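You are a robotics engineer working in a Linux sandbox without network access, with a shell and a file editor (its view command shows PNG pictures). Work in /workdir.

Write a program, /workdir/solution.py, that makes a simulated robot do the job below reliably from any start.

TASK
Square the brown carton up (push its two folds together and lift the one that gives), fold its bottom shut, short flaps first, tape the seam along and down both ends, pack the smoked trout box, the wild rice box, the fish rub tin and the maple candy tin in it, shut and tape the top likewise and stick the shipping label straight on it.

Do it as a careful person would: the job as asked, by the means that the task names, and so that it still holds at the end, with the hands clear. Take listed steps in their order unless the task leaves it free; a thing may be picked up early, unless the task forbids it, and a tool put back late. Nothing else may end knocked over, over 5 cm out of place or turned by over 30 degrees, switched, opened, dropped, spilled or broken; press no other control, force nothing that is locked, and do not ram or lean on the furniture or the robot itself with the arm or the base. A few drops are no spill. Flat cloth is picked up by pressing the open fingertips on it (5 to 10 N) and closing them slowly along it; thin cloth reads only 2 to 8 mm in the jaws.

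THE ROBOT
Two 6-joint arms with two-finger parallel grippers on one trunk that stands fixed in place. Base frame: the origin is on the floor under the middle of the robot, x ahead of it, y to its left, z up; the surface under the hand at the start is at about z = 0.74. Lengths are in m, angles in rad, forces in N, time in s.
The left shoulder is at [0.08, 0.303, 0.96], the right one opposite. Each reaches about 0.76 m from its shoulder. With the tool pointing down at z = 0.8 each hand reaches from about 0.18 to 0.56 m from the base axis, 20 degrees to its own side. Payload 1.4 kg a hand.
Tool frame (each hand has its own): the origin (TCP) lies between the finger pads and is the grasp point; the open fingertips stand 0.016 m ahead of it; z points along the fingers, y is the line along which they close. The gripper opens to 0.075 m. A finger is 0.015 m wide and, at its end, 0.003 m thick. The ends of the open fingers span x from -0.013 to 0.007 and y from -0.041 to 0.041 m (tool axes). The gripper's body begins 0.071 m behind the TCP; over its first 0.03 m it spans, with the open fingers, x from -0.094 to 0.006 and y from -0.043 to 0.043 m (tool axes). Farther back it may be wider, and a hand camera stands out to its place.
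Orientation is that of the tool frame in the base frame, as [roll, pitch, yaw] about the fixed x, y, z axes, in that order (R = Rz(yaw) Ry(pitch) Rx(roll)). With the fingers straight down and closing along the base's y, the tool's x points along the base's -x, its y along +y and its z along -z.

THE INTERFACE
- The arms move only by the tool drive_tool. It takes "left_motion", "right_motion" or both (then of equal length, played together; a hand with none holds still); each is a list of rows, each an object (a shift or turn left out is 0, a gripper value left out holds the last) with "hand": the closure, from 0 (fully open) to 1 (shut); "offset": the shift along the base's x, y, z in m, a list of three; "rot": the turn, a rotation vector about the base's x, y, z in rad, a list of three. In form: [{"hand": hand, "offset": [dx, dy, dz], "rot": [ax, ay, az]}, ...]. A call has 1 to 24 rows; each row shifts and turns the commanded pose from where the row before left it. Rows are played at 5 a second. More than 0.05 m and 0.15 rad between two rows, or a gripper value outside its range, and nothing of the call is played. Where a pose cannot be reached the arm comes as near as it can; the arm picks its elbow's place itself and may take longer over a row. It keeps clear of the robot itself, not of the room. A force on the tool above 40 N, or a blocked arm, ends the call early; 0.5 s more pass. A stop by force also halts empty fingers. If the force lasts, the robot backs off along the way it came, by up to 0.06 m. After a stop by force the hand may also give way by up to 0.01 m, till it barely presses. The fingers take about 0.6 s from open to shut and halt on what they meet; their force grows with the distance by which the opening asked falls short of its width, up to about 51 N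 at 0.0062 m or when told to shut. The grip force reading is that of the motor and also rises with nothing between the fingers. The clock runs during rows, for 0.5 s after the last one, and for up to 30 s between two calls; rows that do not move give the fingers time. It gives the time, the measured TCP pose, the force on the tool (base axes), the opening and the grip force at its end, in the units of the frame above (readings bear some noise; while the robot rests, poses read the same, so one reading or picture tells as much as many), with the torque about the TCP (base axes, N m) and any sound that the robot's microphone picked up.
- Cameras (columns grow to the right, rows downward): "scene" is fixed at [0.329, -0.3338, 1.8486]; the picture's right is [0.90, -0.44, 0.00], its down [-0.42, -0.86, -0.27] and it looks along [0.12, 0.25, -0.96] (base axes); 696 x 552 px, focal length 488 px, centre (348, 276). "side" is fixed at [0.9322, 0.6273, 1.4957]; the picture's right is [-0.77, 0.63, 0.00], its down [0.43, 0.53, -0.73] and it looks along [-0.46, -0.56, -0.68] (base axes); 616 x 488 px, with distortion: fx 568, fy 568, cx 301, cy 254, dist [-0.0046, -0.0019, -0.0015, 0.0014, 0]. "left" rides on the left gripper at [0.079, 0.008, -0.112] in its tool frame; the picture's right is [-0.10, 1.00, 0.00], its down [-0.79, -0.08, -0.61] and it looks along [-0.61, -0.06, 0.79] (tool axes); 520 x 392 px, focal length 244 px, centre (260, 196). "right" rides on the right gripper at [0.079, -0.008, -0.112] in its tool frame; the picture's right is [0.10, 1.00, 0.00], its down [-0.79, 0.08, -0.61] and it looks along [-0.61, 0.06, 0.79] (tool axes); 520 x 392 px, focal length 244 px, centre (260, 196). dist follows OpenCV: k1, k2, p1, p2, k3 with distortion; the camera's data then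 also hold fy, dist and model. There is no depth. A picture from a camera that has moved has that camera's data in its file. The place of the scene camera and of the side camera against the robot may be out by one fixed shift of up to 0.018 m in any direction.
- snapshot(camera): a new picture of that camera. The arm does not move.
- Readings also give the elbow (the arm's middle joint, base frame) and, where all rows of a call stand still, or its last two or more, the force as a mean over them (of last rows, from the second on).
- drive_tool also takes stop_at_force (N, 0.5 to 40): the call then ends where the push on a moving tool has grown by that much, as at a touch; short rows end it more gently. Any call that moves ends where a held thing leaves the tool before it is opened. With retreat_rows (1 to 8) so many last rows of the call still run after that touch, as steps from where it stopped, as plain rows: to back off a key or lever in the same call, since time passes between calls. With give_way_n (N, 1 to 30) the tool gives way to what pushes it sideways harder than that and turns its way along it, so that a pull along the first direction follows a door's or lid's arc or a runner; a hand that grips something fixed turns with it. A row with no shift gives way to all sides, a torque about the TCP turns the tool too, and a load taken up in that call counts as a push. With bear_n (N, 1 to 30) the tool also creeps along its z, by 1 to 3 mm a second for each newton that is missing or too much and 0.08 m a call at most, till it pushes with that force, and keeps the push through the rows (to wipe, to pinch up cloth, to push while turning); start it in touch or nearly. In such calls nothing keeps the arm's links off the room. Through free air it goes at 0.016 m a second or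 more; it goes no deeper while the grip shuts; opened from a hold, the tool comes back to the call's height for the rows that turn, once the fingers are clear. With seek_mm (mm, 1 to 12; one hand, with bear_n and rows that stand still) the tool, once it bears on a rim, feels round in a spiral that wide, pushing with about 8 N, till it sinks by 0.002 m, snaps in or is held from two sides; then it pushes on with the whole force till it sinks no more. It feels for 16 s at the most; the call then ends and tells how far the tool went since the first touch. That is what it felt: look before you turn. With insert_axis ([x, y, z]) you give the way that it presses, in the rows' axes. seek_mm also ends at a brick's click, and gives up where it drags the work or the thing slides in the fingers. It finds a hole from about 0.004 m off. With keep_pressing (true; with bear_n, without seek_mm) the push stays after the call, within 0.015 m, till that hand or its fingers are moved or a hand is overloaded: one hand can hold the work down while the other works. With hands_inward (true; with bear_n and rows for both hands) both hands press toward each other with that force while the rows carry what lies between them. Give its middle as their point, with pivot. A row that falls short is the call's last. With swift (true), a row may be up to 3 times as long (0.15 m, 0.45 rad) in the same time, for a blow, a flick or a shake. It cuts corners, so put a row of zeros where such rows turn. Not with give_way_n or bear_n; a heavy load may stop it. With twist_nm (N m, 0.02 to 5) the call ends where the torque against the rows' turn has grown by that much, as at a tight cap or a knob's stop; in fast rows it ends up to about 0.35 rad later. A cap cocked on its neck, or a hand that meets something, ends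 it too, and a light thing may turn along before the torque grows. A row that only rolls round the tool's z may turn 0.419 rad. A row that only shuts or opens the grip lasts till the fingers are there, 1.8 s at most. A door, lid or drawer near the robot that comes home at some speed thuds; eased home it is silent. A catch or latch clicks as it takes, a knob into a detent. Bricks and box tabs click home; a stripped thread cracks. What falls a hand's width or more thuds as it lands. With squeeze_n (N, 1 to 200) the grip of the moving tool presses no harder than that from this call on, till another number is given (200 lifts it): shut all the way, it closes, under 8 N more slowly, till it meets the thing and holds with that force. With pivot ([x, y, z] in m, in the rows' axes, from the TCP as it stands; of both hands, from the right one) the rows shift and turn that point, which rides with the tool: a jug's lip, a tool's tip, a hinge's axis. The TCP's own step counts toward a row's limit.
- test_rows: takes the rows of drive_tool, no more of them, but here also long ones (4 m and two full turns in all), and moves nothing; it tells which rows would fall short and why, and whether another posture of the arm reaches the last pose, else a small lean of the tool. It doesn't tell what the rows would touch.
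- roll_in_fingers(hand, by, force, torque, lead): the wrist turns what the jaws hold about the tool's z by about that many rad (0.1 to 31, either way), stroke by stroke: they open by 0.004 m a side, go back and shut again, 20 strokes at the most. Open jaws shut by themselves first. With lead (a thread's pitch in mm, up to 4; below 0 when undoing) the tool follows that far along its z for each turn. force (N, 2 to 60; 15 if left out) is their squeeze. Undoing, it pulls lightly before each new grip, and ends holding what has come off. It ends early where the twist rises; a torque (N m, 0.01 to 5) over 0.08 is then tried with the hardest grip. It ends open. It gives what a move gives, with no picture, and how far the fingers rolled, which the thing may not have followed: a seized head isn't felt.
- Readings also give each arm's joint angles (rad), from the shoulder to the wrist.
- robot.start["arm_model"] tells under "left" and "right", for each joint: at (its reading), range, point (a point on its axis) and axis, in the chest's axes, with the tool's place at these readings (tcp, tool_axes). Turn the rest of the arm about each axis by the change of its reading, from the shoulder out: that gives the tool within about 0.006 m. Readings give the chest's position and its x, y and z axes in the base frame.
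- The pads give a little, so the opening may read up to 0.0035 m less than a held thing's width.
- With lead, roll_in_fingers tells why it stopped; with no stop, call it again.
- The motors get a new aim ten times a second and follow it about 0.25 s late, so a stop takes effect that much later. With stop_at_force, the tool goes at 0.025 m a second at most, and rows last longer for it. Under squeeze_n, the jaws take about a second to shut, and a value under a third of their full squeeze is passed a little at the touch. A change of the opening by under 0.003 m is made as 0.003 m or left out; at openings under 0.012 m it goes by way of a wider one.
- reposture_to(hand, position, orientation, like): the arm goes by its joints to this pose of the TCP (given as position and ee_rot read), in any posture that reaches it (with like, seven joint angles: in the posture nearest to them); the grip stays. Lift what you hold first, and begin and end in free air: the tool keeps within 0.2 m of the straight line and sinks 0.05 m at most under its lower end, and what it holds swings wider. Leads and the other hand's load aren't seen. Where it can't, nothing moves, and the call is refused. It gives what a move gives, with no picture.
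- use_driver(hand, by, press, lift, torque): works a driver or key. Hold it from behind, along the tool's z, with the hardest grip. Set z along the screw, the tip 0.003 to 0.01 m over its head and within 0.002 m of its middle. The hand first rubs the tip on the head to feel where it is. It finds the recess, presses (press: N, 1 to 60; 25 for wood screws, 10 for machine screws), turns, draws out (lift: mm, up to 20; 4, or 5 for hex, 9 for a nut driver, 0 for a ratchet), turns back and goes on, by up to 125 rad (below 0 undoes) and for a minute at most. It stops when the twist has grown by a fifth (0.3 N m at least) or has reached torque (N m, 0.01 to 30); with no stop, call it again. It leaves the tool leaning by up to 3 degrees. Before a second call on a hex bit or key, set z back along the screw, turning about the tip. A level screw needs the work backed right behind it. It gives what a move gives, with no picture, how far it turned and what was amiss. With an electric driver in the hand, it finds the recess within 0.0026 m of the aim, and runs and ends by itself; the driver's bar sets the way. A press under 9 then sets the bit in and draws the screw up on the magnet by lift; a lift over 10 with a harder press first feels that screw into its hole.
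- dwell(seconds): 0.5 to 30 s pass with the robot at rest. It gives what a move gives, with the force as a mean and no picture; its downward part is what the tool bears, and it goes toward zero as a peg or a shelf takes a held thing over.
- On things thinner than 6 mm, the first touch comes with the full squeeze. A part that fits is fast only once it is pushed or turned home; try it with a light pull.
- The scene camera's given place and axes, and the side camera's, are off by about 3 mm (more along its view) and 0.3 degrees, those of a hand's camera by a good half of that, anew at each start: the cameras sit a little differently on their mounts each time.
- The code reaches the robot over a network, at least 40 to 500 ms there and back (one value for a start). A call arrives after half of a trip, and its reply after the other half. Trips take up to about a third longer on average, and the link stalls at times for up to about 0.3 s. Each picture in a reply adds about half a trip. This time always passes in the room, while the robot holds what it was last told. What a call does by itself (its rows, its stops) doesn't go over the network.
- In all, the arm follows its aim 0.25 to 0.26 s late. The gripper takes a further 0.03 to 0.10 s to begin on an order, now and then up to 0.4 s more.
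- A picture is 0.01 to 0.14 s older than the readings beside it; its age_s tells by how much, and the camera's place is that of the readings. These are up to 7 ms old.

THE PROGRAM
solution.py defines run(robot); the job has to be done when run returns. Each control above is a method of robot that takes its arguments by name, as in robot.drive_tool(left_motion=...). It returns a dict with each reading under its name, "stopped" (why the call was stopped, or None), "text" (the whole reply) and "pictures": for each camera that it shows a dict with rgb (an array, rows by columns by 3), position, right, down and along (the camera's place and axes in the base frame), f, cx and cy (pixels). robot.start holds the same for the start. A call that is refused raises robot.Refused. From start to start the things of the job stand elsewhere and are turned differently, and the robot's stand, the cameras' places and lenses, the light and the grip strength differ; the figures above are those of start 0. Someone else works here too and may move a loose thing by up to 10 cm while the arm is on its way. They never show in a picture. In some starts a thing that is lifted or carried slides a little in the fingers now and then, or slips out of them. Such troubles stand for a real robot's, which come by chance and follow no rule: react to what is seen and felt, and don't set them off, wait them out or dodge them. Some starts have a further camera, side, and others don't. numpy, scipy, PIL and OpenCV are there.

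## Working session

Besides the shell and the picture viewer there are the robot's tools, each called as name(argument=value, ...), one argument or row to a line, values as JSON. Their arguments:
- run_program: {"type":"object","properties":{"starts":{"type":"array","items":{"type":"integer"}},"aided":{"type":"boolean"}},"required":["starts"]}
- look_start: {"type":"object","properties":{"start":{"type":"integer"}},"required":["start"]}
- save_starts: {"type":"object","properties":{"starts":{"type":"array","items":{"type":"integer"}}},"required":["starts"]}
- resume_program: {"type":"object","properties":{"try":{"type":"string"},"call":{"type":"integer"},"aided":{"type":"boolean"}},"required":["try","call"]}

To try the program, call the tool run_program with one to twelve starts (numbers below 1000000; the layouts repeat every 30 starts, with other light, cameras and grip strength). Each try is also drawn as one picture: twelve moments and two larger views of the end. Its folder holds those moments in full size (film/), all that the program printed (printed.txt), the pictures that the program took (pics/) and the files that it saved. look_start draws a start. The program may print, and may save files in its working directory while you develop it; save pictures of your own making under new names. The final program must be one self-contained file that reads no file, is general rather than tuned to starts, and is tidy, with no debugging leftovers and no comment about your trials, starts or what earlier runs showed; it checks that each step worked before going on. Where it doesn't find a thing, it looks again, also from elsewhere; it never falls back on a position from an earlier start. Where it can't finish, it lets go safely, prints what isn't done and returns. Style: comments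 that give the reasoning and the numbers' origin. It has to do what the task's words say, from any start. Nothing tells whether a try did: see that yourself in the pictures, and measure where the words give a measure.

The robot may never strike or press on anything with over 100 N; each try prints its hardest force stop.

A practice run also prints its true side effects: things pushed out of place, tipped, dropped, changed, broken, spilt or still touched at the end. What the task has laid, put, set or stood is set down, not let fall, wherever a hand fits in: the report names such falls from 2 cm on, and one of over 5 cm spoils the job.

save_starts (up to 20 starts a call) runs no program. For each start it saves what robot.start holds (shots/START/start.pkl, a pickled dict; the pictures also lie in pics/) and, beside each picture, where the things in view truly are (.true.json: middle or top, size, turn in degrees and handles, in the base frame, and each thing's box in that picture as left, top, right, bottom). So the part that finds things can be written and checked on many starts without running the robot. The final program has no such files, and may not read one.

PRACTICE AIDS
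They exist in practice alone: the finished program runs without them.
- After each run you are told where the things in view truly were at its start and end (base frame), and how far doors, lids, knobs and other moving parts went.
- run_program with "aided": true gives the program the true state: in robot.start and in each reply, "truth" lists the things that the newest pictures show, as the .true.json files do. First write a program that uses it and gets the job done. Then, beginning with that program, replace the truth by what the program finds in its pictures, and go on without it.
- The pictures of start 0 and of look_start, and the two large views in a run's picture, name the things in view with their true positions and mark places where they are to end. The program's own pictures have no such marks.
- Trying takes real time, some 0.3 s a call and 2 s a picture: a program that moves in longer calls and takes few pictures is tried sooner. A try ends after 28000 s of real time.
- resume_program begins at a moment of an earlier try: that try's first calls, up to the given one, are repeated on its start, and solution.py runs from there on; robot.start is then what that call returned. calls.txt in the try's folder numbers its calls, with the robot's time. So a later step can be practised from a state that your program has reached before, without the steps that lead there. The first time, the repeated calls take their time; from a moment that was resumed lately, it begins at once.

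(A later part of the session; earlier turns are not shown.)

```bash
cd /workdir && cat parts/80_tape*
```

```text
# ---------------------------------------------------------------- taping

ROLLER_RADIUS = 0.012
END_WALL = HALF_L + CARD + ROLLER_RADIUS  # the roller's axis, when it is on an end wall
CORE, CORE_RADIUS = vec(0.0725, -0.026, -0.023), 0.0345  # the roll's core, in the tool's frame
LEFT_WAITS = Way(vec(0.44, 0.42, 1.1), down(-10, 45), 1, ZERO)  # over the goods, clear of the gun


def see_shut(rig, guess, top):
    place, _, match = fit_carton(rig.look(), lambda: shut(top), guess)
    if match < 0.3:
        raise Failed("the shut carton is not to be seen")
    return place


def gun_at(box, along, up, slope, forward_push=0.0, up_push=0.0):
    """The roller's axis over the seam; the handle leads it, rising from the level by slope."""
    to_roller = -turn(box.across, slope) @ box.along
    gun = frame(-box.across, to_roller)
    return Way(box.at(0, along, up) + gun @ (vec(TAPING_GRIP, 0, 0.002) - ROLLER), gun @ down(180), None,
               box.along * forward_push + Z * up_push)


def gun_seat(rig):
    """How the gun has slid and tilted in the fingers: its shift in the tool's frame, and the tilt.

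    The hand's camera sees the roll's core from close by. Tilting makes an ellipse of its rim.
    """
    view, (p, R) = rig.look("right"), rig.right.pose()
    logs = log_colours(view)
    patches, _ = ndimage.label(logs[..., 0] - logs[..., 2] < 0.45)  # between blue hub and brown tape
    column, row = view.project(p + R @ (CORE - X * 0.015)).astype(int)
    hub = ndimage.binary_fill_holes(patches == patches[max(row, 0), column])
    rim = np.argwhere(hub & ~ndimage.binary_erosion(hub, border_value=1))[:, ::-1]

    def misses(x):
        axes = R @ spin(Y * x[3])
        eye, rays = (view.p - p) @ axes - CORE - x[:3], view.bearings(rim) @ view.R.T @ axes
        return np.linalg.norm(eye[:2] - eye[2] * rays[:, :2] / rays[:, 2:], axis=1) - CORE_RADIUS

    if len(rim) > 200:
        fit = optimize.least_squares(misses, np.zeros(4), x_scale=(0.001, 0.001, 0.001, 0.01))
        if fit.fun.std() < 0.0005 and norm(fit.x[:3]) < 0.03 and abs(fit.x[3]) < 0.4:
            return fit.x[:3] * (1, 0, 1), math.degrees(fit.x[3])  # the jaws centre it along y
    return ZERO, 0.0


def fingertip(box, across, along, up, press=0.0):
    """The left hand's shut fingers on the top, leaning well away from the right hand."""
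    R = down(-10, 28, -22)
    return Way(tip_at(box.at(across, along, up), R), R, 1, -Z * press)


def fingertip_way_in(box):
    return [LEFT_WAITS, Way(box.at(0, 0.22, 0.21), down(-10, 45, -10)), Way(box.at(0, 0.04, 0.15), down(-10, 42, -18))]


def lay_tape(rig, box):
    """Up the right end, along the seam and down the left end. Tape sticks under some 6 N."""
    def roll(*pose, left=None, hold=0):
        way, (shift, tilt) = gun_at(box, *pose), seat
        rig.move(left, way._replace(p=way.p - way.R @ shift, R=way.R @ turn(Y, -tilt)), 0.012, 0.07, hold)
        if not has_gun(rig):
            raise Stopped("the tape gun slipped out")

    try:
        rig.move(right=gun_at(box, -END_WALL - 0.03, -0.055, 93), swivel=0.1)
        seat = gun_seat(rig)
        roll(-END_WALL - 0.022, -0.062, 93)
        rig.settle("right")
        roll(-END_WALL, -0.062, 93)
        # Rolled upwards, the soft wrist would turn and lose the push, so the roller dabs the wall.
        # The left hand's press on the seam keeps the carton from sliding.
        for up in (-0.062, -0.049, -0.036, -0.023, -0.011):
            roll(-END_WALL, up, 93, 1)
            roll(-END_WALL, up, 93, 10, -2, left=Way(push=-18 * Z - 4 * box.along), hold=1)
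            roll(-END_WALL, up, 93, 1, left=Way(push=-18 * Z))
        # Pressed, the roller would not climb the edge; lifted over it, it draws the tape tight there.
        roll(-END_WALL, 0, 86, 1, 1)
        roll(-0.118, 0.02, 80)
        roll(-0.095, 0.018, 75)
        for along in (-0.095, -0.07, -0.04):
            roll(along, ROLLER_RADIUS, 75, 0.5, -9)
    finally:  # that much tape holds the flaps
        p = rig.left.p
        rig.move(left=[Way(push=ZERO), Way(p + box.along * 0.02 + Z * 0.015), Way(p + box.along * 0.14 + Z * 0.05), LEFT_WAITS])
    # The handle sinks as it goes: upright, the blade would cut.
    roll(0.028, ROLLER_RADIUS, 58, 0.5, -8)
    roll(0.092, ROLLER_RADIUS, 35, 0.5, -6.5)
    roll(0.112, 0.016, 25, 0.5)
    roll(END_WALL + 0.012, 0.011, 3)
    seat = gun_seat(rig)
    roll(END_WALL + 0.012, -0.03, 3)
    rig.move(left=fingertip_way_in(box) + [fingertip(box, 0, 0.01, 0.03)], step=0.035)
    try:
        rig.settle("left")
        rig.move(left=[fingertip(box, 0, 0.01, 0), fingertip(box, 0, 0.01, 0, 12)], step=0.012)
        roll(END_WALL, -0.03, 3)
        roll(END_WALL, -0.03, 3, -6.5)
        roll(END_WALL, -0.064, 3, -6.5, -1)
        roll(END_WALL + 0.003, -0.064, 3)
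    finally:
        rig.move(left=[fingertip(box, 0, 0.01, 0)] + fingertip_way_in(box)[::-1], step=0.035)
    # Drawn straight off the wall, the tape runs over the blade and parts within 0.1 m.
    for along, slope in ((0.008, 30), (0.023, 55), (0.063, 55), (0.113, 55)):
        roll(END_WALL + along, -0.062, slope)


def use_gun(rig, bench, box):
    """Fetch the gun, lay one strip and lay the gun down again, however far the strip got."""
    arm, level_box = rig.right, Box(bench.carton, 0.9)
    beside = gun_at(level_box, -0.33, 0, 60)
    take_gun(rig, bench, True)
    arm.contact = down(180).T @ (ROLLER - X * TAPING_GRIP)
    rig.move(right=[beside, gun_at(level_box, -0.18, -0.04, 93)], swivel=0.1)
    try:
        lay_tape(rig, box)
    except Stopped as trouble:
        print(f"The strip is cut short, because {trouble}.")
    along = (arm.p + arm.R @ arm.contact - box.origin) @ box.along
    way_back = [gun_at(level_box, *pose) for pose in ((0.2, 0, 60), (0.1, 0.045, 70), (0, 0.05, 75), (-0.22, 0.04, 75))
                if pose[0] < along + 0.1]
    if not has_gun(rig):
        arm.load = (ZERO, 0.0)
    rig.move(right=way_back + [beside], step=0.035, swivel=0.1)
    if has_gun(rig):
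        set_down(rig, "right", *gun_hold(bench.stand, True), 0.055, over=0.16)
    else:
        let_go(rig, "right", 0.055)


def tape_contrast(view, box, points):
    """How much the colour at points of the seam differs from the bare card's to either side.

    The tape is 0.048 wide. It is fuller in colour than card, or it glares. A step in brightness
    alone may be a shadow, and counts 0.4 times.
    """
    colours = sample(log_colours(view), view.project([[p + box.across * a for p in points]
                                                      for a in (-0.05, -0.009, 0.009, 0.05)]))
    steps = colours[1:3, None] - colours[None, ::3]
    return np.linalg.norm(steps - 0.6 * steps.mean(-1, keepdims=True), axis=-1).min((0, 1))


def is_taped(rig, box):
    """Look at the top from above and at each end with a hand. The bounds are half of tape's contrast."""
    top = tape_contrast(rig.look(), box, [box.at(0, along) for along in np.linspace(-0.098, 0.098, 13)])
    if np.count_nonzero(top > 0.04) < 11:
        return False
    looks = {hand: Way(box.at(0, side * 0.17), down(box.heading - 90 * side, 5), 0) for hand, side in SIDE.items()}
    rig.travel(**{hand: arm.swing(arm.raised(at_height(looks[hand].p, 0.99), *looks[hand][1:3])) + [looks[hand], Way(), Way()]
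                  for hand, arm in rig.arms.items()})
    ends = [tape_contrast(rig.look(hand), box, [box.at(0, side * (HALF_L + CARD), -depth) for depth in (0.01, 0.02, 0.03, 0.04)])
            for hand, side in SIDE.items()]
    rig.travel(**{hand: arm.rise(0.99) for hand, arm in rig.arms.items()})
    return np.min(ends) > 0.15


def tape_seam(rig, bench, rim):
    """With the left hand on the seam. A strip that has not stuck gets another over it."""
    def see():
        bench.carton = see_shut(rig, bench.carton, rim + CARD)
        return Box(bench.carton, rim + CARD)

    for strips in range(3):
        if strips:
            rig.travel(left=rig.left.swing(LEFT_WAITS))
            hold_seam(rig, Box(bench.carton, rim))
        rig.park("right")
        use_gun(rig, bench, see())
        rig.park(*SIDE)
        if is_taped(rig, see()):
            return
    raise Failed("the tape does not stick")


def shut_bottom(rig, bench):
    fold_shut(rig, bench, RIM_UPSIDE_DOWN)


def tape_bottom(rig, bench):
    tape_seam(rig, bench, RIM_UPSIDE_DOWN)


def shut_top(rig, bench):
    fold_shut(rig, bench, RIM_UPRIGHT)


def tape_top(rig, bench):
    tape_seam(rig, bench, RIM_UPRIGHT)
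```

```bash
cd /workdir && cat parts/20_motion* parts/50_room*
```

```text
# ---------------------------------------------------------------- motion

# A joint trails its command by torque / STIFFNESS and by its FRICTION band: both follow from
# commanded against read joint angles. Beyond the reading it gives way by FLEX, as the hand
# cameras show. The hand's weight, and its place in the tool frame, serve only for that sag.
STIFFNESS = vec(80, 80, 80, 10, 10, 10)
FRICTION = vec(0.0045, 0.009, 0.008, 0.008, 0.009, 0.007)
FLEX = np.radians([0, 0.1, 0.09, 0.4, 0.8, 0])
HAND_WEIGHT = (vec(-0.032, 0, -0.11), -7.5 * Z)
FINGERTIPS = vec(0, 0, 0.012)

# A waypoint: the true pose, the closure, and the force to press with. None keeps the last.
Way = namedtuple("Way", "p R grip push", defaults=[None] * 4)


class Arm:
    """One arm: turns true poses into commands, and readings into true poses."""

    def __init__(self, hand, reading):
        self.hand = hand
        self.offsets, self.shift = np.zeros(6), ZERO  # true less read; set by calibrate()
        self.load, self.contact = (ZERO, 0.0), FINGERTIPS
        self.origin = None  # the pose at which it took what it carries
        self.push = ZERO
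        self.update(reading)
        self.restart()

    def update(self, reading):
        roll, pitch, yaw = reading[self.hand + "_ee_rot"]
        self.read_pose = (vec(*reading[self.hand + "_position"]),
                          spin(Z * yaw) @ spin(Y * pitch) @ spin(X * roll))
        self.read_q = inverse(self.hand, *self.read_pose)[0]
        self.opening = reading[self.hand + "_grip_width"]

    def restart(self):
        """Go on from where the arm is."""
        self.take_stop()
        self.push, self.rubbing, self.trim = ZERO, np.zeros(6), np.zeros(6)
        self.q, (self.p, self.R) = self.true_q(), self.pose()

    def take_stop(self):
        """A stop makes the pose of that moment the command. A load then draws the arm down from it."""
        self.sent = forward(self.hand, self.read_q + 0.75 * self.bearing(self.read_q) / STIFFNESS)
        self.unsure = True

    def find_command(self):
        """After a stop the command is in some doubt. At rest in free air, the lag shows its error."""
        p, R = self.pose()
        if self.unsure and (norm(p - self.p) > 0.005 or norm(rotvec(R @ self.R.T)) > 0.03):
            self.sent = (self.sent[0] + p - self.p, R @ self.R.T @ self.sent[1])
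        self.unsure = False

    def bearing(self, q):
        place, weight = self.load
        return joint_torques(self.hand, q, [(place, weight * Z)])

    def pressing(self, q):
        return joint_torques(self.hand, q, [(self.contact, self.push)])

    def sag(self, q):
        return FLEX * (joint_torques(self.hand, q, [HAND_WEIGHT]) - self.bearing(q) - self.pressing(q))

    def true_q(self):
        return self.read_q + self.offsets + self.sag(self.read_q)

    def pose(self):
        p, R = forward(self.hand, self.true_q())
        return p + self.shift, R

    def lag(self):
        """Where the TCP is, less where it should be."""
        return self.pose()[0] - self.p

    def carry(self, mass_at, weight):
        """Bear a weight that hangs at this point from here on."""
        self.load = (self.R.T @ (mass_at - self.p), weight)

    def aim(self, p, R, push):
        """The pose to command so that the tool comes to rest at p, R and presses with push."""
        q = inverse(self.hand, p - self.shift, R)[0]
        # A joint's friction changes sides within 0.002 rad of turning back.
        self.rubbing = np.clip(self.rubbing + (q - self.q) / 0.002, -1, 1)
        self.trim = self.trim * math.exp(-norm(q - self.q) / 0.8)  # it holds near where it was found
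        self.q, self.p, self.R, self.push = q, p, R, push
        rest = q - self.offsets - self.sag(q)
        free = rest + self.bearing(q) / STIFFNESS + FRICTION * self.rubbing + self.trim
        lead, read = self.pressing(q) / STIFFNESS, forward(self.hand, rest)[0]
        for part in np.linspace(1, 0, 41):  # the robot takes an arm 0.1 m from its command for blocked
            command = forward(self.hand, np.clip(free + part * lead, LOWEST + 0.005, HIGHEST - 0.005))
            if norm(command[0] - p) < 0.092 and norm(command[0] - read) < 0.086:
                break
        return command

    def margin(self, p, R):
        """How far a pose is from the arm's limits, in rad; 0.01 m counts as 0.08 rad."""
        q, spare = inverse(self.hand, p - self.shift, R)
        x, y, z = p + R @ CAMERA
        clear = max(x - PLATE_EDGE - 0.015, abs(y) - 0.47, z - 1.04)  # of the plate and the shoulder
        return min((q - self.offsets - LOWEST).min(), (HIGHEST - q + self.offsets).min(), 8 * spare, 8 * clear)

    def leaned(self, p, R):
        """R, leaned away from the shoulder by as little as it takes to reach p with ease."""
        axis = np.cross(unit(at_height(p - shoulder(self.hand), 0)), Z)
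        return max((turn(axis, lean) @ R for lean in range(0, 62, 2)), key=lambda Q: min(self.margin(p, Q), 0.12))

    def raised(self, p, R, grip=None):
        """A waypoint in free air, where the tool may lean if it has to."""
        return Way(p, self.leaned(p, R), grip, ZERO)

    def rise(self, z):
        return self.raised(at_height(self.p, max(z, self.p[2])), self.R)

    def swing(self, *goals):
        """Waypoints that go to each goal by turning all joints evenly."""
        q, ways = self.q, []
        for goal in goals:
            end = inverse(self.hand, goal.p - self.shift, goal.R)[0]
            for f in np.linspace(0, 1, 2 + int(np.abs(end - q).max() / 0.12))[1:]:
                p, R = forward(self.hand, q + (end - q) * f)
                ways.append(Way(p + self.shift, R, goal.grip, ZERO))
            q = end
        return ways


class Rig:
    """Both arms and the cameras."""

    def __init__(self, robot):
        self.robot = robot
        self.arms = {hand: Arm(hand, robot.start) for hand in SIDE}
        self.left, self.right = self.arms["left"], self.arms["right"]
        self.mounts = {camera: np.zeros(6) for camera in ("scene", *SIDE)}
        self.doubted = []  # see still_there()

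    def call(self, control, **arguments):
        try:
            reply = getattr(self.robot, control)(**arguments)
        except self.robot.Refused as refusal:
            raise Failed(f"a call was refused ({refusal})")
        if "left_position" in reply:
            for arm in self.arms.values():
                arm.update(reply)
        return reply

    def move(self, left=None, right=None, step=0.03, swivel=0.11, hold=0):
        """Lead the hands through their waypoints in step, then stay for hold rows."""
        lists = {self.arms[hand]: ways if isinstance(ways, list) else [ways]
                 for hand, ways in (("left", left), ("right", right)) if ways is not None}
        rows = []
        for ways in itertools.zip_longest(*lists.values(), fillvalue=Way()):
            legs, count = {}, 1
            for arm, way in zip(lists, ways):
                shift = ZERO if way.p is None else way.p - arm.p
                twist = ZERO if way.R is None else rotvec(way.R @ arm.R.T)
                extra = ZERO if way.push is None else way.push - arm.push
                legs[arm] = (arm.p, arm.R, arm.push, shift, twist, extra, way.grip)
                # Forces grow by 2 N a row at most.
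                count = max(count, math.ceil(max(norm(shift) / step, norm(twist) / swivel,
                                                 norm(extra) / 2) - 1e-6))
            for f in np.arange(1, count + 1) / count:
                rows.append({arm: (*arm.aim(p + shift * f, spin(twist * f) @ R, push + extra * f), grip)
                             for arm, (p, R, push, shift, twist, extra, grip) in legs.items()})
        self.play(rows + rows[-1:] * hold)

    def play(self, rows):
        """Send commanded poses, in calls of 24 rows of at most 0.05 m and 0.15 rad."""
        jolts = 0
        while rows:
            motions, sources, done = {arm: [] for arm in rows[0]}, [], 0
            while done < len(rows) and len(sources) < 24:
                gaps = {arm: (p - arm.sent[0], rotvec(R @ arm.sent[1].T), grip)
                        for arm, (p, R, grip) in rows[done].items()}
                parts = max(1, *(math.ceil(max(norm(shift) / 0.049, norm(twist) / 0.148))
                                 for shift, twist, _ in gaps.values()))
                for arm, (shift, twist, grip) in gaps.items():
                    row = {"offset": (shift / parts).tolist(), "rot": (twist / parts).tolist()}
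                    motions[arm].append(row if grip is None else dict(row, hand=float(grip)))
                    arm.sent = (arm.sent[0] + shift / parts, spin(twist / parts) @ arm.sent[1])
                sources.append(done)
                done += parts == 1
            reply = self.call("drive_tool", **{arm.hand + "_motion": m for arm, m in motions.items()})
            for arm in motions:
                arm.unsure |= "out of reach" in reply["text"]
            stopped = reply["stopped"]
            if stopped:
                row = re.search(r"row (\d+)", stopped)
                jolts += "passed its limit" in stopped
                # A held thing "leaves" when a flap slides off the fingers, too; true losses show in
                # the opening. And arms this soft reach the force limit only in the jolt of a touch.
                if not row or not ("held thing left" in stopped or "passed its limit" in stopped and jolts == 1):
                    for arm in self.arms.values():
                        arm.restart()
                    raise Stopped(f"an arm stopped ({stopped})")
                # The stop also takes the push from an arm that was holding still.
                idle = {arm: (*arm.sent, None) for arm in self.arms.values() if arm not in motions}
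                rows, done = [{**idle, **row} for row in rows], sources[int(row.group(1)) - 1]
                for arm in self.arms.values():
                    arm.take_stop()
            rows = rows[done:]

    def travel(self, left=None, right=None):
        """A quick move through free air."""
        self.move(left, right, step=0.045, swivel=0.14)

    def settle(self, *hands):
        """In free air: take out what the joints' friction has left, down to 2 mm and a degree."""
        for _ in range(2):
            ways = {}
            for hand in hands:
                arm = self.arms[hand]
                p, R = arm.pose()
                if norm(p - arm.p) > 0.002 or norm(rotvec(R @ arm.R.T)) > 0.015:
                    error = arm.q - arm.true_q()
                    off = np.abs(error) > 0.002
                    arm.rubbing = np.where(off, np.sign(error), arm.rubbing)
                    arm.trim = np.clip(arm.trim + np.where(off, 0.8 * error, 0), -0.04, 0.04)
                    ways[hand] = Way()
            if ways:
                self.move(**ways)

    def reach(self, step=0.015, **ways):
        """The last stretch to a grip. Say whether the fingers got there without meeting anything."""
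        try:
            self.move(step=step, **ways)
            if all(norm(self.arms[hand].lag()) < 0.009 for hand in ways):
                self.settle(*ways)
                return True
        except Stopped:
            pass
        return False

    def park(self, *hands):
        """Beside the trunk, where the scene camera sees past the arms."""
        goals = {hand: Way(vec(0.16, 0.58 * SIDE[hand], 1.0), down(75 * SIDE[hand])) for hand in hands}
        ways = {hand: self.arms[hand].swing(goal) for hand, goal in goals.items()
                if norm(self.arms[hand].p - goal.p) > 0.02}
        if ways:
            self.travel(**ways)
            for hand in ways:
                self.arms[hand].find_command()

    def look(self, camera="scene"):
        picture = self.call("snapshot", camera=camera)["pictures"][camera]
        view = View(picture, self.arms.get(camera))
        return view.corrected(self.mounts[camera], self.arms.get(camera))


class View:
    """A picture and its camera. Axes: right, down, along."""

    def __init__(self, picture, arm):
        self.rgb, self.f = np.asarray(picture["rgb"]), picture["f"]
        self.centre = vec(picture["cx"], picture["cy"]) - 0.5  # counted from a pixel's middle
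        self.p, self.R = vec(*picture["position"]), frame(vec(*picture["along"]), vec(*picture["right"]))
        self.hand = arm.hand if arm else None
        if arm:
            p, R = arm.read_pose
            self.mount = (R.T @ (self.p - p), R.T @ self.R)
            self.q = arm.read_q + arm.sag(arm.read_q)
        else:
            self.mount = (self.p, self.R)

    def place(self, error, offsets=None, shift=None):
        """The camera's pose for an error (shift, turn) of its mount and for its arm's errors."""
        p, R = self.mount[0] + error[:3], spin(error[3:]) @ self.mount[1]
        if self.hand:
            tcp, tool = forward(self.hand, self.q + offsets)
            return tcp + shift + tool @ p, tool @ R
        return p, R

    def corrected(self, error, arm):
        self.p, self.R = self.place(error, arm.offsets, arm.shift) if arm else self.place(error)
        return self

    def project(self, points):
        seen = (np.asarray(points) - self.p) @ self.R
        return self.centre + self.f * seen[..., :2] / np.maximum(seen[..., 2:], 0.01)

    def bearings(self, pixels):
        flat = (np.asarray(pixels, float) - self.centre) / self.f
        rays = np.concatenate([flat, np.ones_like(flat[..., :1])], -1)
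        return rays / np.linalg.norm(rays, axis=-1, keepdims=True)

    def on_plane(self, pixels, z):
        rays = self.bearings(pixels) @ self.R.T
        return self.p + rays * (z - self.p[2]) / rays[..., 2:]


# ---------------------------------------------------------------- room on the table

CELL = 0.005
GRID = np.stack(np.meshgrid(np.arange(0.1, 0.9, CELL), np.arange(-0.85, 0.85, CELL), TABLE, indexing="ij"), -1)[:, :, 0]

# Where the carton is worked on: the places at which both arms reach all that each step needs.
FLAT_AT = Place(vec(0.42, 0.02, TABLE), 0)
STAND_AT = Place(vec(0.43, 0.02, TABLE), 0)
SHUT_AT = Place(vec(0.45, -0.105, TABLE), 5)
FOLDED_AT = Place(vec(0.442, -0.108, TABLE), -4)  # folding the long flaps may push it this far
TURNED_AT = Place(vec(0.41, -0.05, TABLE), 4)
PACK_AT = Place(vec(0.40, 0.02, TABLE), 0)
GOODS_FROM_Y = 0.29  # to the right of this the left hand works low over the table

GUN_MASS, GUN_WEIGHT = vec(0.115, 0.005, 0), 4.2  # from how far the arm sags under it
TAPING_GRIP = 0.055  # from the handle's middle towards the roll
GUN_PLAN = GUN_SHAPE + [np.vstack([drum(0.018, 0, 0) + ROLLER, block(0.03, 0.035, 0, 0) + (0.09, 0.02, 0)])]
# Discs (x, y, radius) that cover the gun and the open fingers at its handle, and the hand above them.
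GUN_DISCS = [(-0.05, 0, 0.014), (-0.02, 0, 0.014), (0.035, 0.028, 0.014), (0.035, -0.028, 0.014),
             (0.06, 0.03, 0.02), (*ROLL[:2], 0.056), (0.2, -0.01, 0.028), (*ROLLER[:2], 0.018)]
GUN_HAND_DISCS = [(-0.01, 0, 0.055), (0.05, 0, 0.05), (0.137, 0, 0.02), (-0.06, 0, 0.02)]


def cells(points):
    return np.clip(np.round((points - GRID[0, 0])[..., :2] / CELL).astype(int), 0, np.subtract(GRID.shape[:2], 1))


def footprint(solids):
    mask = np.zeros(GRID.shape[:2], np.uint8)
    for solid in solids:
        cv2.fillConvexPoly(mask, cv2.convexHull(cells(solid)[:, ::-1].astype(np.int32)), 1)
    return mask > 0


def gaps_to(mask):
    """Each cell's distance from a mask; below zero inside it."""
    return (ndimage.distance_transform_edt(~mask) - ndimage.distance_transform_edt(mask)) * CELL


def room(gaps, p, heading, discs):
    """The least gap that discs leave when placed at p, or at each of many points p."""
    R = turn(Z, heading)
    return np.min([gaps[tuple(np.moveaxis(cells(p + R @ vec(x, y, 0)), -1, 0))] - r for x, y, r in discs], 0)


class Bench:
    """The table's extent, what stands fixed on it, and where the loose things were last seen."""

    def __init__(self, views, flat, gun, goods):
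        self.flat, self.gun, self.goods = flat, gun, goods
        self.gun_home, self.stand, self.carton = gun, None, None
        votes = 0
        for view in views:
            # From afar a hand camera would take the blue wall behind the table's edge for table.
            near = np.linalg.norm(GRID - view.p, axis=-1) < 0.6
            votes += sample(Colours(view).table, view.project(GRID)) * (near if view.hand else 2)
        bare = ndimage.binary_opening(votes >= 2, iterations=2)
        patches, _ = ndimage.label(bare)
        top = footprint([GRID[patches == np.argmax(np.bincount(patches[bare]))]])
        loose = footprint(put(FLAT_SHAPE, flat) + put(GUN_PLAN, gun) + self.solids_of_goods())
        self.fixed = ndimage.binary_opening(top & ~bare & (gaps_to(loose) > 0.025), iterations=3)
        self.inside = gaps_to(~top)

    def solids_of_goods(self, but=None):
        return [put(shape_of(good), place)[0] for good, place in self.goods.items() if good is not but]

    def gaps(self, solids):
        return gaps_to(self.fixed | footprint(solids))

    def flat_moves(self):
        """The slides that take the flat carton to its place: (from, to, heading of the two hands).

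        The hands stay left and right of it, within 50 degrees, so a large turn goes in parts.
        """
        place, moves = self.flat, []
        while not moves or abs(place.heading) > 1e-6:
            hands = wrap(place.heading, 90)
            heading = wrap(place.heading + np.clip(-place.heading, -50 - hands, 50 - hands))
            p = FLAT_AT.p
            if abs(heading) > 1e-6:  # keep its corners' circle clear, and its middle on the table
                choices = FLAT_AT.p + np.outer(np.arange(-0.1, 0.06, 0.01), X)
                spare = np.minimum(room(self.gaps([]), choices, 0, [(0, 0, math.hypot(*FLAT_HALF))]),
                                   room(self.inside, choices, 0, [(0, 0, 0.12)]))
                p = choices[np.argmax(spare)]
            moves.append((place, Place(p, heading), hands))
            place = moves[-1][1]
        return moves

    def flat_sweep(self):
        """What the flat carton, and the fingers at its edges, pass over on those slides."""
        solids = []
        for start, end, hands in self.flat_moves():
            half = half_between_hands(start, hands)
            for f in np.linspace(0, 1, 9):
                p, change = start.p + (end.p - start.p) * f, wrap(end.heading - start.heading) * f
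                solids += put(FLAT_SHAPE, Place(p, start.heading + change))
                solids += put([block(0.04, half + 0.045, 0, 0)], Place(p, hands + change))
        return solids

    def gun_stand(self, arm):
        """Where to lay the gun so that it is out of the way and can be held from either end.

        Taping needs the hand turned half round from how it first reaches the gun. The wrist has
        both turns only when the gun lies across the arm.
        """
        at_work = put(shut(TABLE), SHUT_AT) + put(shut(TABLE), FOLDED_AT)
        low, high = self.gaps(self.flat_sweep() + at_work), gaps_to(footprint(at_work))
        high = np.minimum(high, GRID[..., 0] - PLATE_EDGE + 0.015)
        points = GRID[:90:2, 20:160:2].reshape(-1, 3)
        choices = []
        for heading in range(-120, -39, 5):
            # The wrist's motor stands out from the hand, away from the shoulder, at the rim's height.
            wrist = points + ahead(heading) * (TAPING_GRIP + LINKS[5][2])
            out = (wrist - shoulder("right")) * (1, 1, 0)
            motor = wrist + 0.06 * out / np.linalg.norm(out, axis=1, keepdims=True)
            spare = np.min([room(low, points, heading, GUN_DISCS),
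                            room(high, points, heading, GUN_HAND_DISCS) - 0.005,
                            room(high, motor, heading, [(0, 0, 0.04)]),
                            room(self.inside, points, heading, [(*GUN_MASS[:2], 0.02), (*ROLLER[:2], -0.01)])], 0)
            # More than 25 mm of room gains nothing; then nearer to the seam's start is better.
            merit = np.minimum(spare, 0.025) - 0.02 * np.linalg.norm(points - (0.27, -0.25, TABLE), axis=1)
            choices += [(m, Place(p, heading)) for m, p in zip(merit, points) if m > -0.01]
        for _, place in sorted(choices, key=lambda choice: -choice[0]):
            holds = [gun_hold(place, taping) for taping in (False, True)]
            if min(arm.margin(p + Z * lift, R) for p, R in holds for lift in (0, 0.1)) > 0.06:
                return place
        raise Failed("there is no room to lay the gun ready")


def half_between_hands(flat, hands):
    """From the flat carton's middle to the edges that hands of this heading push on."""
    return FLAT_HALF[1] if abs(wrap(flat.heading - hands, 180)) < 45 else FLAT_HALF[0]


def gun_hold(place, taping, pitch=12):
    """The tool on the gun's handle, as near to the heavy roll as the fingers' shape allows."""
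    p = at_height(place.p, GUN_AXIS + 0.002)
    if taping:
        return p + ahead(place.heading) * TAPING_GRIP, down(place.heading + 180)
    return p + ahead(place.heading) * 0.03, down(place.heading, pitch)


# How a good is held: the tool's yaw against the good's heading, its pitch, and how far the TCP is
# short of the good's middle and under its top.
Hold = namedtuple("Hold", "yaw pitch short sink")

# In the carton the camera's stalk rests over a flap's edge, so the TCP gets no lower than 0.802.
# The goods are therefore held by their very top, and the boxes by their near end, far end down.
PACKING_HOLDS = {TROUT: (18, 0.045, -0.005), RICE: (0, 0.035, -0.001), FISH_RUB: (4, 0, -0.005), MAPLE: (4, 0, -0.005)}


def holds_of(good, place, packing):
    """The ways to hold a good, each with a cost for being less sure."""
    if is_tin(good):
        yaws = [(yaw - place.heading, abs(yaw) / 30) for yaw in range(-90, 91, 10)]
    else:  # closing on a box turns it into line
        yaws = [(end + off, abs(off)) for end in (0, 180) for off in ([0] if packing else (0, -12, 12, -25, 25, -35, 35))]
    if packing:
        return [(Hold(yaw, *PACKING_HOLDS[good]), cost) for yaw, cost in yaws]
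    return [(Hold(yaw, pitch, short, 0.004), cost + pitch / 4 + short * 200) for yaw, cost in yaws
            for pitch in range(0, 59, 4) for short in ([0] if is_tin(good) else (0, 0.015, 0.03))]


def tool_on(good, place, hold):
    yaw = place.heading + hold.yaw
    return at_height(place.p - ahead(place.heading + round(hold.yaw / 180) * 180) * hold.short,
                     TABLE + good.height - hold.sink), down(yaw, hold.pitch)


def room_for_hold(arm, gaps, good, place, hold):
    """The least gap around the open fingers and a low camera; -1 if out of the arm's reach."""
    p, R = tool_on(good, place, hold)
    camera = p + R @ CAMERA
    if arm.margin(p, R) < 0.04 or camera[2] < TABLE + 0.022:
        return -1
    discs = [(x, y, 0.008) for x in (-0.01, 0.015) for y in (-0.042, 0.042)]
    if camera[2] < TABLE + 0.065:
        discs.append((-norm((camera - p)[:2]), 0, 0.02))
    return room(gaps, p, place.heading + hold.yaw, discs)


def best_hold(arm, bench, good, place, packing):
    gaps = bench.gaps(bench.solids_of_goods(but=good))
    rated = [(min(spare, 0.01) * 1000 - cost, hold) for hold, cost in holds_of(good, place, packing)
             for spare in [room_for_hold(arm, gaps, good, place, hold)] if spare > (0.002 if packing else -0.006)]
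    return max(rated, key=lambda pair: pair[0])[1] if rated else None


def discs_of(good):
    reach = (good.length - good.width) / 2
    return [(x, 0, good.width * (0.5 if is_tin(good) else 0.6)) for x in (-reach, 0, reach)]


def spot_for(arm, bench, good, hold, keep_out):
    """A free place, beyond keep_out, that this hold reaches and from which the good can be packed."""
    others = bench.gaps(bench.solids_of_goods(but=good))
    zone = np.minimum(keep_out, bench.inside)
    points = GRID[::2, ::2].reshape(-1, 3)
    points = points[np.linalg.norm((points - shoulder("left"))[:, :2], axis=1) < 0.5]
    choices = []
    for heading in (0, 30, -30, 60):
        # 25 mm beside a good leave room for an open finger.
        spare = np.minimum(room(zone, points, heading, discs_of(good)) + 0.02, room(others, points, heading, discs_of(good)))
        merit = np.minimum(spare, 0.04) - 0.02 * np.linalg.norm(points - (0.4, 0.36, TABLE), axis=1) - abs(heading) * 2e-5
        choices += [(m, Place(p, heading)) for m, s, p in zip(merit, spare, points) if s > 0.025]
    for _, place in sorted(choices, key=lambda choice: -choice[0]):
        holds = (hold._replace(yaw=0), Hold(0, *PACKING_HOLDS[good]))
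        # With 15 mm of reach to spare, as it will not come down just there.
        farther = Place(place.p + unit(at_height(place.p - shoulder("left"), 0)) * 0.015, place.heading)
        if min(room_for_hold(arm, others, good, at, h) for h in holds for at in (place, farther)) > 0.003:
            return place
    raise Failed(f"there is no room to set the {good.name} aside")
```

```bash
cd /workdir && cat parts/60_clear* parts/75_flaps*
```

```text
# ---------------------------------------------------------------- making room

def survey(rig):
    """Calibrate, and find the things of the job and the free parts of the table."""
    views = calibrate(rig)
    view = rig.look()
    flat = find(rig, "carton", spot_flat, "left", [FLAT_AT.p], view)
    gun = find(rig, "tape gun", spot_gun, "right", view=view)
    goods = {good: find(rig, good.name, lambda v: spot_good(v, good), "left", view=view) for good in GOODS}
    return Bench(views, flat, gun, goods)


def take_gun(rig, bench, taping, goal=None):
    """Grip the gun and lift it. With a goal, in a way that can also lay it there."""
    arm = rig.right
    for _ in range(6):
        rig.park("right")
        bench.gun = find(rig, "tape gun", spot_gun, "right", [bench.gun.p])
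        if taping and not lies_at(bench.gun, bench.stand):
            move_gun(rig, bench, bench.stand)
        pitch = max(range(12, 41, 4), key=lambda pitch: min(
            0.15, *(arm.margin(*gun_hold(at, taping, pitch)) for at in (bench.gun, goal or bench.gun))))
        p, R = gun_hold(bench.gun, taping, pitch)
        rig.travel(right=arm.swing(arm.raised(p + Z * 0.17, R, closure(0.055))) + [arm.raised(p + Z * 0.07, R)])
        rig.settle("right")
        if still_there(rig, GUN_SHAPE, bench.gun, "right") and rig.reach(right=Way(p, R)):
            rig.move(right=Way(grip=1))
            if has_gun(rig):
                arm.carry(at_height(bench.gun.p, GUN_AXIS) + turn(Z, bench.gun.heading) @ GUN_MASS, GUN_WEIGHT)
                arm.origin = (p, R)
                rig.move(right=[arm.raised(p + Z * 0.04, R), arm.raised(p + Z * 0.14, R)], step=0.02)
                if has_gun(rig):
                    return pitch
            let_go(rig, "right", 0.055)
        rig.move(right=arm.rise(0.95))
    raise Failed("the tape gun could not be taken")


def has_gun(rig):
    return 0.017 < rig.right.opening < 0.028  # its handle is 0.024 wide, and the pads give


def let_go(rig, hand, opening):
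    """Take the weight off the arm first, or it would spring up as the fingers open."""
    arm = rig.arms[hand]
    arm.load, arm.contact, arm.origin = (ZERO, 0.0), FINGERTIPS, None
    rig.move(**{hand: Way(push=ZERO)})
    rig.move(**{hand: Way(grip=closure(opening))})


def set_down(rig, hand, p, R, opening, over=0.14):
    """Bring what the hand holds over the pose p, R, lower it there, let go and withdraw."""
    arm = rig.arms[hand]
    rig.move(**{hand: [arm.raised(p + Z * over, R), arm.raised(p + Z * 0.03, R)]})
    rig.settle(hand)
    rig.move(**{hand: Way(p - Z * 0.002, R)}, step=0.012)
    let_go(rig, hand, opening)
    rig.move(**{hand: [arm.raised(p + Z * 0.05, R), arm.raised(p + Z * 0.17, R)]})


def lies_at(place, goal):
    return norm(place.p - goal.p) < 0.02 and abs(wrap(place.heading - goal.heading)) < 8


def move_gun(rig, bench, goal):
    for _ in range(3):
        pitch = take_gun(rig, bench, False, goal)
        set_down(rig, "right", *gun_hold(goal, False, pitch), 0.055)
        rig.park("right")
        bench.gun = find(rig, "tape gun", spot_gun, "right", [goal.p])
        if lies_at(bench.gun, goal):
            return
    raise Failed("the tape gun could not be laid in its place")


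def lay_gun_ready(rig, bench):
    bench.stand = bench.gun_stand(rig.right)
    move_gun(rig, bench, bench.stand)


def look_at_goods(rig, bench):
    rig.park(*SIDE)
    view = rig.look()
    for good, last in bench.goods.items():
        bench.goods[good] = find(rig, good.name, lambda v: spot_good(v, good), "left", [last.p], view)


def take_good(rig, bench, good, hold):
    """Grip the good where it was last seen and lift it; say whether that worked."""
    arm, place = rig.left, bench.goods[good]
    p, R = tool_on(good, place, hold)
    over = p - R[:, 2] * 0.05 + Z * 0.03
    rig.travel(left=arm.swing(arm.raised(at_height(over, 0.95), R, 0)) + [arm.raised(over, R)])
    rig.settle("left")
    if (still_there(rig, shape_of(good), place, "left")
            and rig.reach(left=[arm.raised(p - R[:, 2] * 0.02 + Z * 0.015, R), Way(p, R)])):
        rig.move(left=Way(grip=1))
        if has_good(rig, good):
            arm.carry(place.p, 1.0)  # each weighs about 4 oz
            arm.origin = (p, R)
            rig.move(left=[arm.raised(over, R), arm.raised(at_height(over, 0.88), R)], step=0.02)
            if has_good(rig, good):
                return True
        let_go(rig, "left", 0.075)
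    rig.move(left=arm.rise(0.95))
    return False


def has_good(rig, good):
    return -0.006 < rig.left.opening - good.width < 0.003


def set_goods_aside(rig, bench, keep_out):
    """Move each good that is in the way, or that cannot be packed from where it lies."""
    for _ in range(14):
        look_at_goods(rig, bench)
        awkward = [good for good, place in bench.goods.items()
                   if room(keep_out, place.p, place.heading, discs_of(good)) < -0.005
                   or not best_hold(rig.left, bench, good, place, True)]
        if not awkward:
            return
        # The nearest first: a steep hand reaching past them would touch them with its camera.
        awkward.sort(key=lambda good: norm(bench.goods[good].p - shoulder("left")))
        holds = [(good, best_hold(rig.left, bench, good, bench.goods[good], False)) for good in awkward]
        good, hold = next((pair for pair in holds if pair[1]), holds[0])
        if not hold:
            raise Failed(f"the {good.name} is out of reach")
        goal = spot_for(rig.left, bench, good, hold, keep_out)
        if take_good(rig, bench, good, hold):
            set_down(rig, "left", *tool_on(good, goal, hold._replace(yaw=0)), 0.075, over=0.1)
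            bench.goods[good] = goal
    raise Failed("the goods could not be set aside")


def clear_table(rig, bench):
    set_goods_aside(rig, bench, np.minimum(gaps_to(footprint(bench.flat_sweep())) - 0.01, GRID[..., 1] - GOODS_FROM_Y))


def at_edges(rig, middle, heading, half, forward_by, up=0.0, push=0.0):
    """Both hands' shut fingers upright at opposite edges. Their tips stay just off the table."""
    ways = {}
    for hand, side in SIDE.items():
        out = ahead(heading + 90) * side
        p = middle + ahead(heading) * forward_by + out * half + Z * (0.004 + up)
        R = down(heading, 0, -8 * side)
        R = rig.arms[hand].leaned(tip_at(p, R), R)
        ways[hand] = Way(tip_at(p, R, 0.002), R, 1, -out * push)
    return ways


def together(*steps):
    return {hand: [ways[hand] for ways in steps] for hand in SIDE}


def slide_flat(rig, start, end, hands):
    """Clamp the flat carton between the fingertips, too lightly to open it, and slide it."""
    half, change = half_between_hands(start, hands) + 0.003, wrap(end.heading - start.heading)
    # The hands' cameras point at the robot, so the fingers keep 0.3 m from it as far as they can.
    nearest = min(start.p[0] - half * abs(ahead(hands)[1]), end.p[0] - half * abs(ahead(hands + change)[1]))
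    forward_by = np.clip(0.3 - nearest, 0, 0.08)

    def fingers(f, gap=0.0, up=0.0, push=0.0):
        return at_edges(rig, start.p + (end.p - start.p) * f, hands + change * f, half + gap, forward_by, up, push)

    above = fingers(0, 0.015, 0.15)
    rig.travel(**{hand: rig.arms[hand].swing(above[hand]) for hand in SIDE})
    rig.move(**fingers(0, 0.015, 0.015))
    rig.settle(*SIDE)
    if still_there(rig, FLAT_SHAPE, start):
        rig.move(**together(fingers(0, 0.012), fingers(0), fingers(0, push=2), fingers(0, push=4)), step=0.005)
        rig.move(**together(*(fingers(f, push=4) for f in np.linspace(0, 1, 7)[1:])), step=0.012, swivel=0.06)
        rig.move(**together(fingers(1), fingers(1, 0.012, 0.01)), step=0.01)
    rig.travel(**{hand: arm.rise(0.92) for hand, arm in rig.arms.items()})


def place_flat(rig, bench):
    for _ in range(7):
        rig.park(*SIDE)
        bench.flat = find(rig, "carton", spot_flat, "left", [bench.flat.p])
        if norm(bench.flat.p - FLAT_AT.p) < 0.02 and abs(bench.flat.heading) < 5:
            return
        slide_flat(rig, *bench.flat_moves()[0])
    raise Failed("the flat carton could not be slid into place")


# ---------------------------------------------------------------- folding the flaps

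# Heights of the long flaps' hinges: bottom up on its top flaps, and upright on its taped bottom.
RIM_UPSIDE_DOWN = TABLE + FLAP + WALL + 0.0005
RIM_UPRIGHT = TABLE + WALL + 0.0015
CARD = 0.003


class Flap:
    """A flap and the hand that works it. Angles count from upright, inwards."""

    def __init__(self, box, name, hand, pitch, shift=0.0):
        self.box, self.short = box, name in SIDE
        self.inward = ahead(box.heading + {"left": -90, "right": 90, "near": 0, "far": 180}[name])
        self.axis = np.cross(Z, self.inward)
        if self.short:  # these hinge one thickness lower, to lie under the long ones
            self.hinge, self.R = box.at(up=-CARD) - self.inward * HALF_L, down(box.heading, pitch)
        else:
            self.hinge = box.at(along=shift) - self.inward * HALF_W
            self.R = down(box.heading - 90 * SIDE[hand], pitch)

    def pinch(self, grip, up=0.0, angle=0.0, skew=0.0):
        Q = turn(self.axis, angle)
        return Way(self.hinge + Q @ Z * 0.063 + Z * up, turn(Z, skew) @ Q @ self.R, grip, ZERO)

    def push(self, angle, lean, radius, force=0.0, up=0.0, opening=0.055):
        """The outer finger's pad on the flap. The other finger must be far enough off to let it turn."""
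        Q, R = turn(self.axis, angle), turn(self.axis, -lean) @ self.R
        normal = Q @ self.inward
        p = tip_at(self.hinge + Q @ Z * radius - normal * CARD + Z * up, R, y=-np.sign(R[:, 1] @ self.inward) * opening / 2)
        if not self.short:
            normal = turn(self.axis, min(angle + 5, 90)) @ self.inward
        return Way(p, R, closure(opening), normal * force)

    def under(self, arm):
        """The flap's angle as the outer finger on it shows it, and that finger's distance from the hinge."""
        p, R = arm.pose()
        pad = p + R @ vec(0, -np.sign(R[:, 1] @ self.inward) * arm.opening / 2, 0.016) - self.hinge
        inward = pad @ self.inward + CARD
        return math.degrees(math.atan2(inward, pad[2])), math.hypot(inward, pad[2])

    def astride(self, up, opening, outside, press=0.0):
        """Astride the wall, the outer pad that far outside the hinge."""
        R = down(self.box.heading, 10)
        p = self.hinge + self.inward * (opening / 2 - outside) + Z * up - self.box.across * 0.018
        return Way(tip_at(p, R), R, closure(opening), -Z * press)


def see_open(rig, guess, rim, angles=(0, 0, 0, 0), least=0.55):
    """The standing carton's place, and its short walls' turn out of square. Angles are as in standing()."""
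    place, extras, match = fit_carton(rig.look(), lambda *e: standing(rim, e[:4], e[4]), guess,
                                      (*angles, 0), (5, 5, 5, 5, 8))
    if match < least:
        raise Failed("the carton does not stand open")
    return place, extras[4]


def carry_by_flaps(rig, bench, rim, goal):
    """Pinch both short flaps and draw the carton to the goal. That squares its walls, too.

    The fingers close in line with the flaps and turn them square afterwards: turned beforehand,
    they would slide along the flaps and swing the long walls round instead.
    """
    def pinches(place, skew, grip, up=0.0):
        box = Box(place, rim)
        return {hand: Flap(box, hand, hand, pitch).pinch(grip, up, skew=skew) for hand, pitch in (("left", 30), ("right", 20))}

    for _ in range(3):
        rig.park(*SIDE)
        seen = place, skew = see_open(rig, bench.carton, rim)
        above = pinches(*seen, 0.2, 0.09)
        rig.travel(**{hand: arm.swing(arm.raised(*above[hand][:3])) for hand, arm in rig.arms.items()})
        rig.move(**pinches(*seen, 0.2, 0.045))
        rig.settle(*SIDE)
        if still_there(rig, standing(rim, (0,) * 4, skew), place):
            rig.move(**pinches(*seen, 0.2), step=0.02)
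            rig.move(**pinches(*seen, 1))
            if all(map(has_card, rig.arms.values())):
                over = -0.1 * skew  # the creases spring back by about that much
                rig.move(**pinches(goal, over, 1, 0.003), step=0.015, swivel=0.05)
                rig.move(**pinches(goal, over, 1))
                rig.settle(*SIDE)
                bench.carton = goal
                return
            rig.move(**pinches(*seen, 0.2))
        rig.move(**{hand: arm.rise(rim + 0.15) for hand, arm in rig.arms.items()})
    raise Failed("the short flaps could not be pinched")


# Angle, the hand's lean, the pad's distance from the hinge, and the force that the crease needs.
SHORT_FOLD = ((0, 5, 0.062, 0), (15, 10, 0.062, 1.5), (30, 14, 0.062, 2.5), (45, 18, 0.062, 3), (60, 20, 0.062, 3),
              (75, 20, 0.062, 3), (90, 20, 0.06, 3), (105, 18, 0.058, 3.5), (120, 12, 0.056, 4))


def fold_short_flaps(rig, box):
    """From the pinch of both. Ends with the left hand holding its flap down, astride the near one.

    A long flap jams on a short one that stands up at all, and a flap springs back to 0.6 of the
    angle it was held at. There is one hand to hold a short flap down, so the other flap is folded
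    to 155 degrees, by squeezing it against its wall, and then stays under the rim.
    """
    left, right = Flap(box, "left", "left", 30), Flap(box, "right", "right", 20)

    def back_off(arm, flap, up):
        return [flap.push(100, 15, 0.056), flap.push(80, 15, 0.056), arm.raised(*flap.push(70, 10, 0.058, up=up)[:3])]

    rig.move(left=left.pinch(1, angle=-6), right=right.push(*SHORT_FOLD[0]))
    rig.move(right=[right.push(*row) for row in SHORT_FOLD], step=0.012, hold=8)
    rig.move(right=back_off(rig.right, right, 0.03) + [right.astride(0.045, 0.075, 0.014)], step=0.02)
    rig.settle("right")
    rig.move(right=right.astride(-0.0415, 0.075, 0.014, 3), step=0.015)
    rig.move(right=[right.astride(-0.0415, opening, outside, 2) for opening, outside
                    in ((0.06, 0.011), (0.045, 0.008), (0.033, 0.005), (0.0235, 0.003))], step=0.005)

    R = down(box.heading - 90, 55)

    def hold(up, outside, press=0.0, back=0.0):
        p = box.at(-HALF_W - 0.004 - outside + 0.035 / 2, 0.068 + back, up)
        return Way(tip_at(p, R, 0.002), R, closure(0.035), -Z * press)

    rig.move(left=left.push(*SHORT_FOLD[0]))
    rig.move(left=[left.push(*row) for row in (*SHORT_FOLD, (130, 8, 0.056, 4.5))], step=0.012, hold=15)
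    rig.move(left=back_off(rig.left, left, 0.07) + [hold(0.1, 0.012, back=0.06)], step=0.025)
    rig.settle("left")
    rig.move(left=[hold(0.045, 0.012), hold(0.02, 0.008), hold(-0.006, 0.004, 4), hold(-0.006, 0, 4)], step=0.012)
    rig.move(right=[right.astride(-0.04, 0.045, 0.008), right.astride(-0.035, 0.07, 0.014), right.astride(0.03, 0.07, 0.014),
                    rig.right.raised(*right.astride(0.1, 0.07, 0.014)[:3])], step=0.02)


def see_while_held(rig, bench, rim, near, far):
    """The carton slides a little under each fold. The left arm hides up to half of it."""
    rig.park("right")
    bench.carton, _ = see_open(rig, bench.carton, rim, (near, far, 95, 95), least=0.25)
    return Box(bench.carton, rim)


class LongFlap(Flap):
    """A long crease yields at 0.42 N m, from 35 degrees on. Pressed flat, it rests at 54."""

    REST = 54
    ANGLES = (0, 8, 15, 25, 40, 60, 75, 90)

    def __init__(self, box, name):
        if name == "far":
            super().__init__(box, name, "right", 50)
            self.hand, self.opening = "right", 0.05
            self.leans, self.forces = (-30, -28, -26, -23, -18, -9, -4, 0), (0, 3.5, 5, 6.3, 7.3, 7.3, 7.3, 9)
        else:  # it needs more at first, while it rubs over the left short flap
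            super().__init__(box, name, "left", 45, 0.04)
            self.hand, self.opening = "left", 0.06
            self.leans, self.forces = (5, 8, 10, 14, 22, 25, 25, 25), (0, 4, 7, 9, 9, 8, 8, 10)

    def pad(self, angle, force=0.0, up=0.0):
        return self.push(angle, np.interp(angle, self.ANGLES, self.leans), 0.062, force, up, self.opening)

    def press_over(self, rig, rest, with_counter):
        """Push it flat from the angle at which it rests, and return the angle at which it then rests.

        The push keeps 15 degrees ahead of the flap. With a fixed plan the soft arm would run the
        finger off the edge where the crease is weak, and down to the hinge where it is strong.
        """
        arm, angle, radius, extra, reached = rig.arms[self.hand], rest - 7, 0.062, 0.0, 0.0
        for _ in range(13):
            goal = max(angle + 15, 8) if angle < 65 else 90
            force = np.interp(goal - max(rest, 0), self.ANGLES, self.forces) * 0.062 / np.clip(radius, 0.05, 0.07)
            rig.move(**with_counter(self.pad(goal, force + extra)), step=0.012)
            angle, radius = self.under(arm)
            if radius > FLAP + 0.002 or angle > min(goal + 40, 100):  # the finger is off the flap
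                break
            if goal == 90 and angle > 68:
                rig.move(**{self.hand: Way()}, hold=10)  # a crease takes 2 s to keep its angle
                for way in (self.pad(70, 4), self.pad(50), self.pad(50, up=0.03)):
                    rig.move(**with_counter(way), step=0.015)
                return self.REST
            # Push harder while it lags, and stop that at once when it runs ahead.
            reached, extra = angle, extra if angle < goal + 8 else min(extra, 0)
            extra = np.clip(extra + np.clip((goal - angle) / 8, -1, 1), -1.5, 3.5)
        rig.move(**with_counter(Way(arm.pose()[0], push=ZERO)))
        return max(rest, 0.5 * reached)


def fold_far_flap(rig, box, rest):
    """The right hand pushes it down while the left one keeps the carton from sliding.

    The push aims a little towards the other hand's hold, so that the pair of forces does not
    turn the carton.
    """
    far = LongFlap(box, "far")

    def with_counter(way):
        push = way.push - box.along * 0.3 * (way.push @ box.across)
        return {"left": Way(push=-4 * Z - 0.8 * at_height(push, 0)), "right": way._replace(push=push)}

    rig.travel(right=rig.right.swing(far.pad(rest - 21, up=0.06)))
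    rig.settle("right")
    rig.move(right=[far.pad(rest - 21), far.pad(rest - 4)], step=0.02)
    rest = far.press_over(rig, rest, with_counter)
    rig.move(right=Way(at_height(rig.right.p, box.origin[2] + 0.135)), step=0.02)
    return rest


def fold_near_flap(rig, box, rest):
    """The left hand pushes it down, against the right hand's fingers behind the far wall."""
    near, hook_R = LongFlap(box, "near"), turn(box.along, -22) @ down(box.heading + 90, 45)

    def hook(across, up, push=ZERO):
        return Way(tip_at(box.at(across, -0.02, up), hook_R), hook_R, 1, push)

    def with_counter(way):
        level_part = way.push @ box.across
        aside, counter = -box.along * 0.3 * level_part, 0.85 * level_part + 0.5
        return {"left": way._replace(push=way.push + aside),
                "right": hook(0.1, -0.015, -counter * (box.across + 0.7 * Z) - 0.3 * aside)}

    rig.travel(right=rig.right.swing(hook(0.08, 0.11)))
    rig.move(right=[hook(0.115, 0.03), hook(0.115, -0.015), hook(0.1, -0.015)], step=0.02)
    if rig.left.p[2] > box.origin[2] + FLAP:  # no longer astride the flap
        rig.move(left=[near.pad(rest - 20, up=0.07), near.pad(rest - 20)], step=0.02)
    rig.move(left=near.pad(rest - 6), step=0.015)
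    rest = near.press_over(rig, rest, with_counter)
    rig.move(left=Way(at_height(rig.left.p, box.origin[2] + 0.135)), right=[hook(0.115, 0), hook(0.09, 0.1)], step=0.02)
    return rest


def hold_seam(rig, box):
    """Both long flaps rest at 54 degrees, 0.03 m apart: a fingertip of the left hand goes on each."""
    R = down(box.heading - 90, 40)

    def press(up, force=0.0):
        return Way(tip_at(box.at(0, 0.065, up), R, 0.002), R, closure(0.055), -Z * force)

    rig.move(left=[press(0.11), press(0.075)])
    rig.settle("left")
    rig.move(left=[press(0.04), press(0.025, 8), press(0.012, 14), press(CARD, 18)], step=0.01, hold=3)
    if rig.left.lag()[2] > 0.012:
        raise Failed("the long flaps did not lie flat")


def fold_shut(rig, bench, rim):
    carry_by_flaps(rig, bench, rim, SHUT_AT)
    fold_short_flaps(rig, Box(bench.carton, rim))
    near, far = 0, -4
    for _ in range(6):
        box = see_while_held(rig, bench, rim, near, far)
        if far != LongFlap.REST:
            far = fold_far_flap(rig, box, far)
        elif near != LongFlap.REST:
            near = fold_near_flap(rig, box, near)
        else:
            return hold_seam(rig, box)
    raise Failed("a long flap could not be folded")
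```

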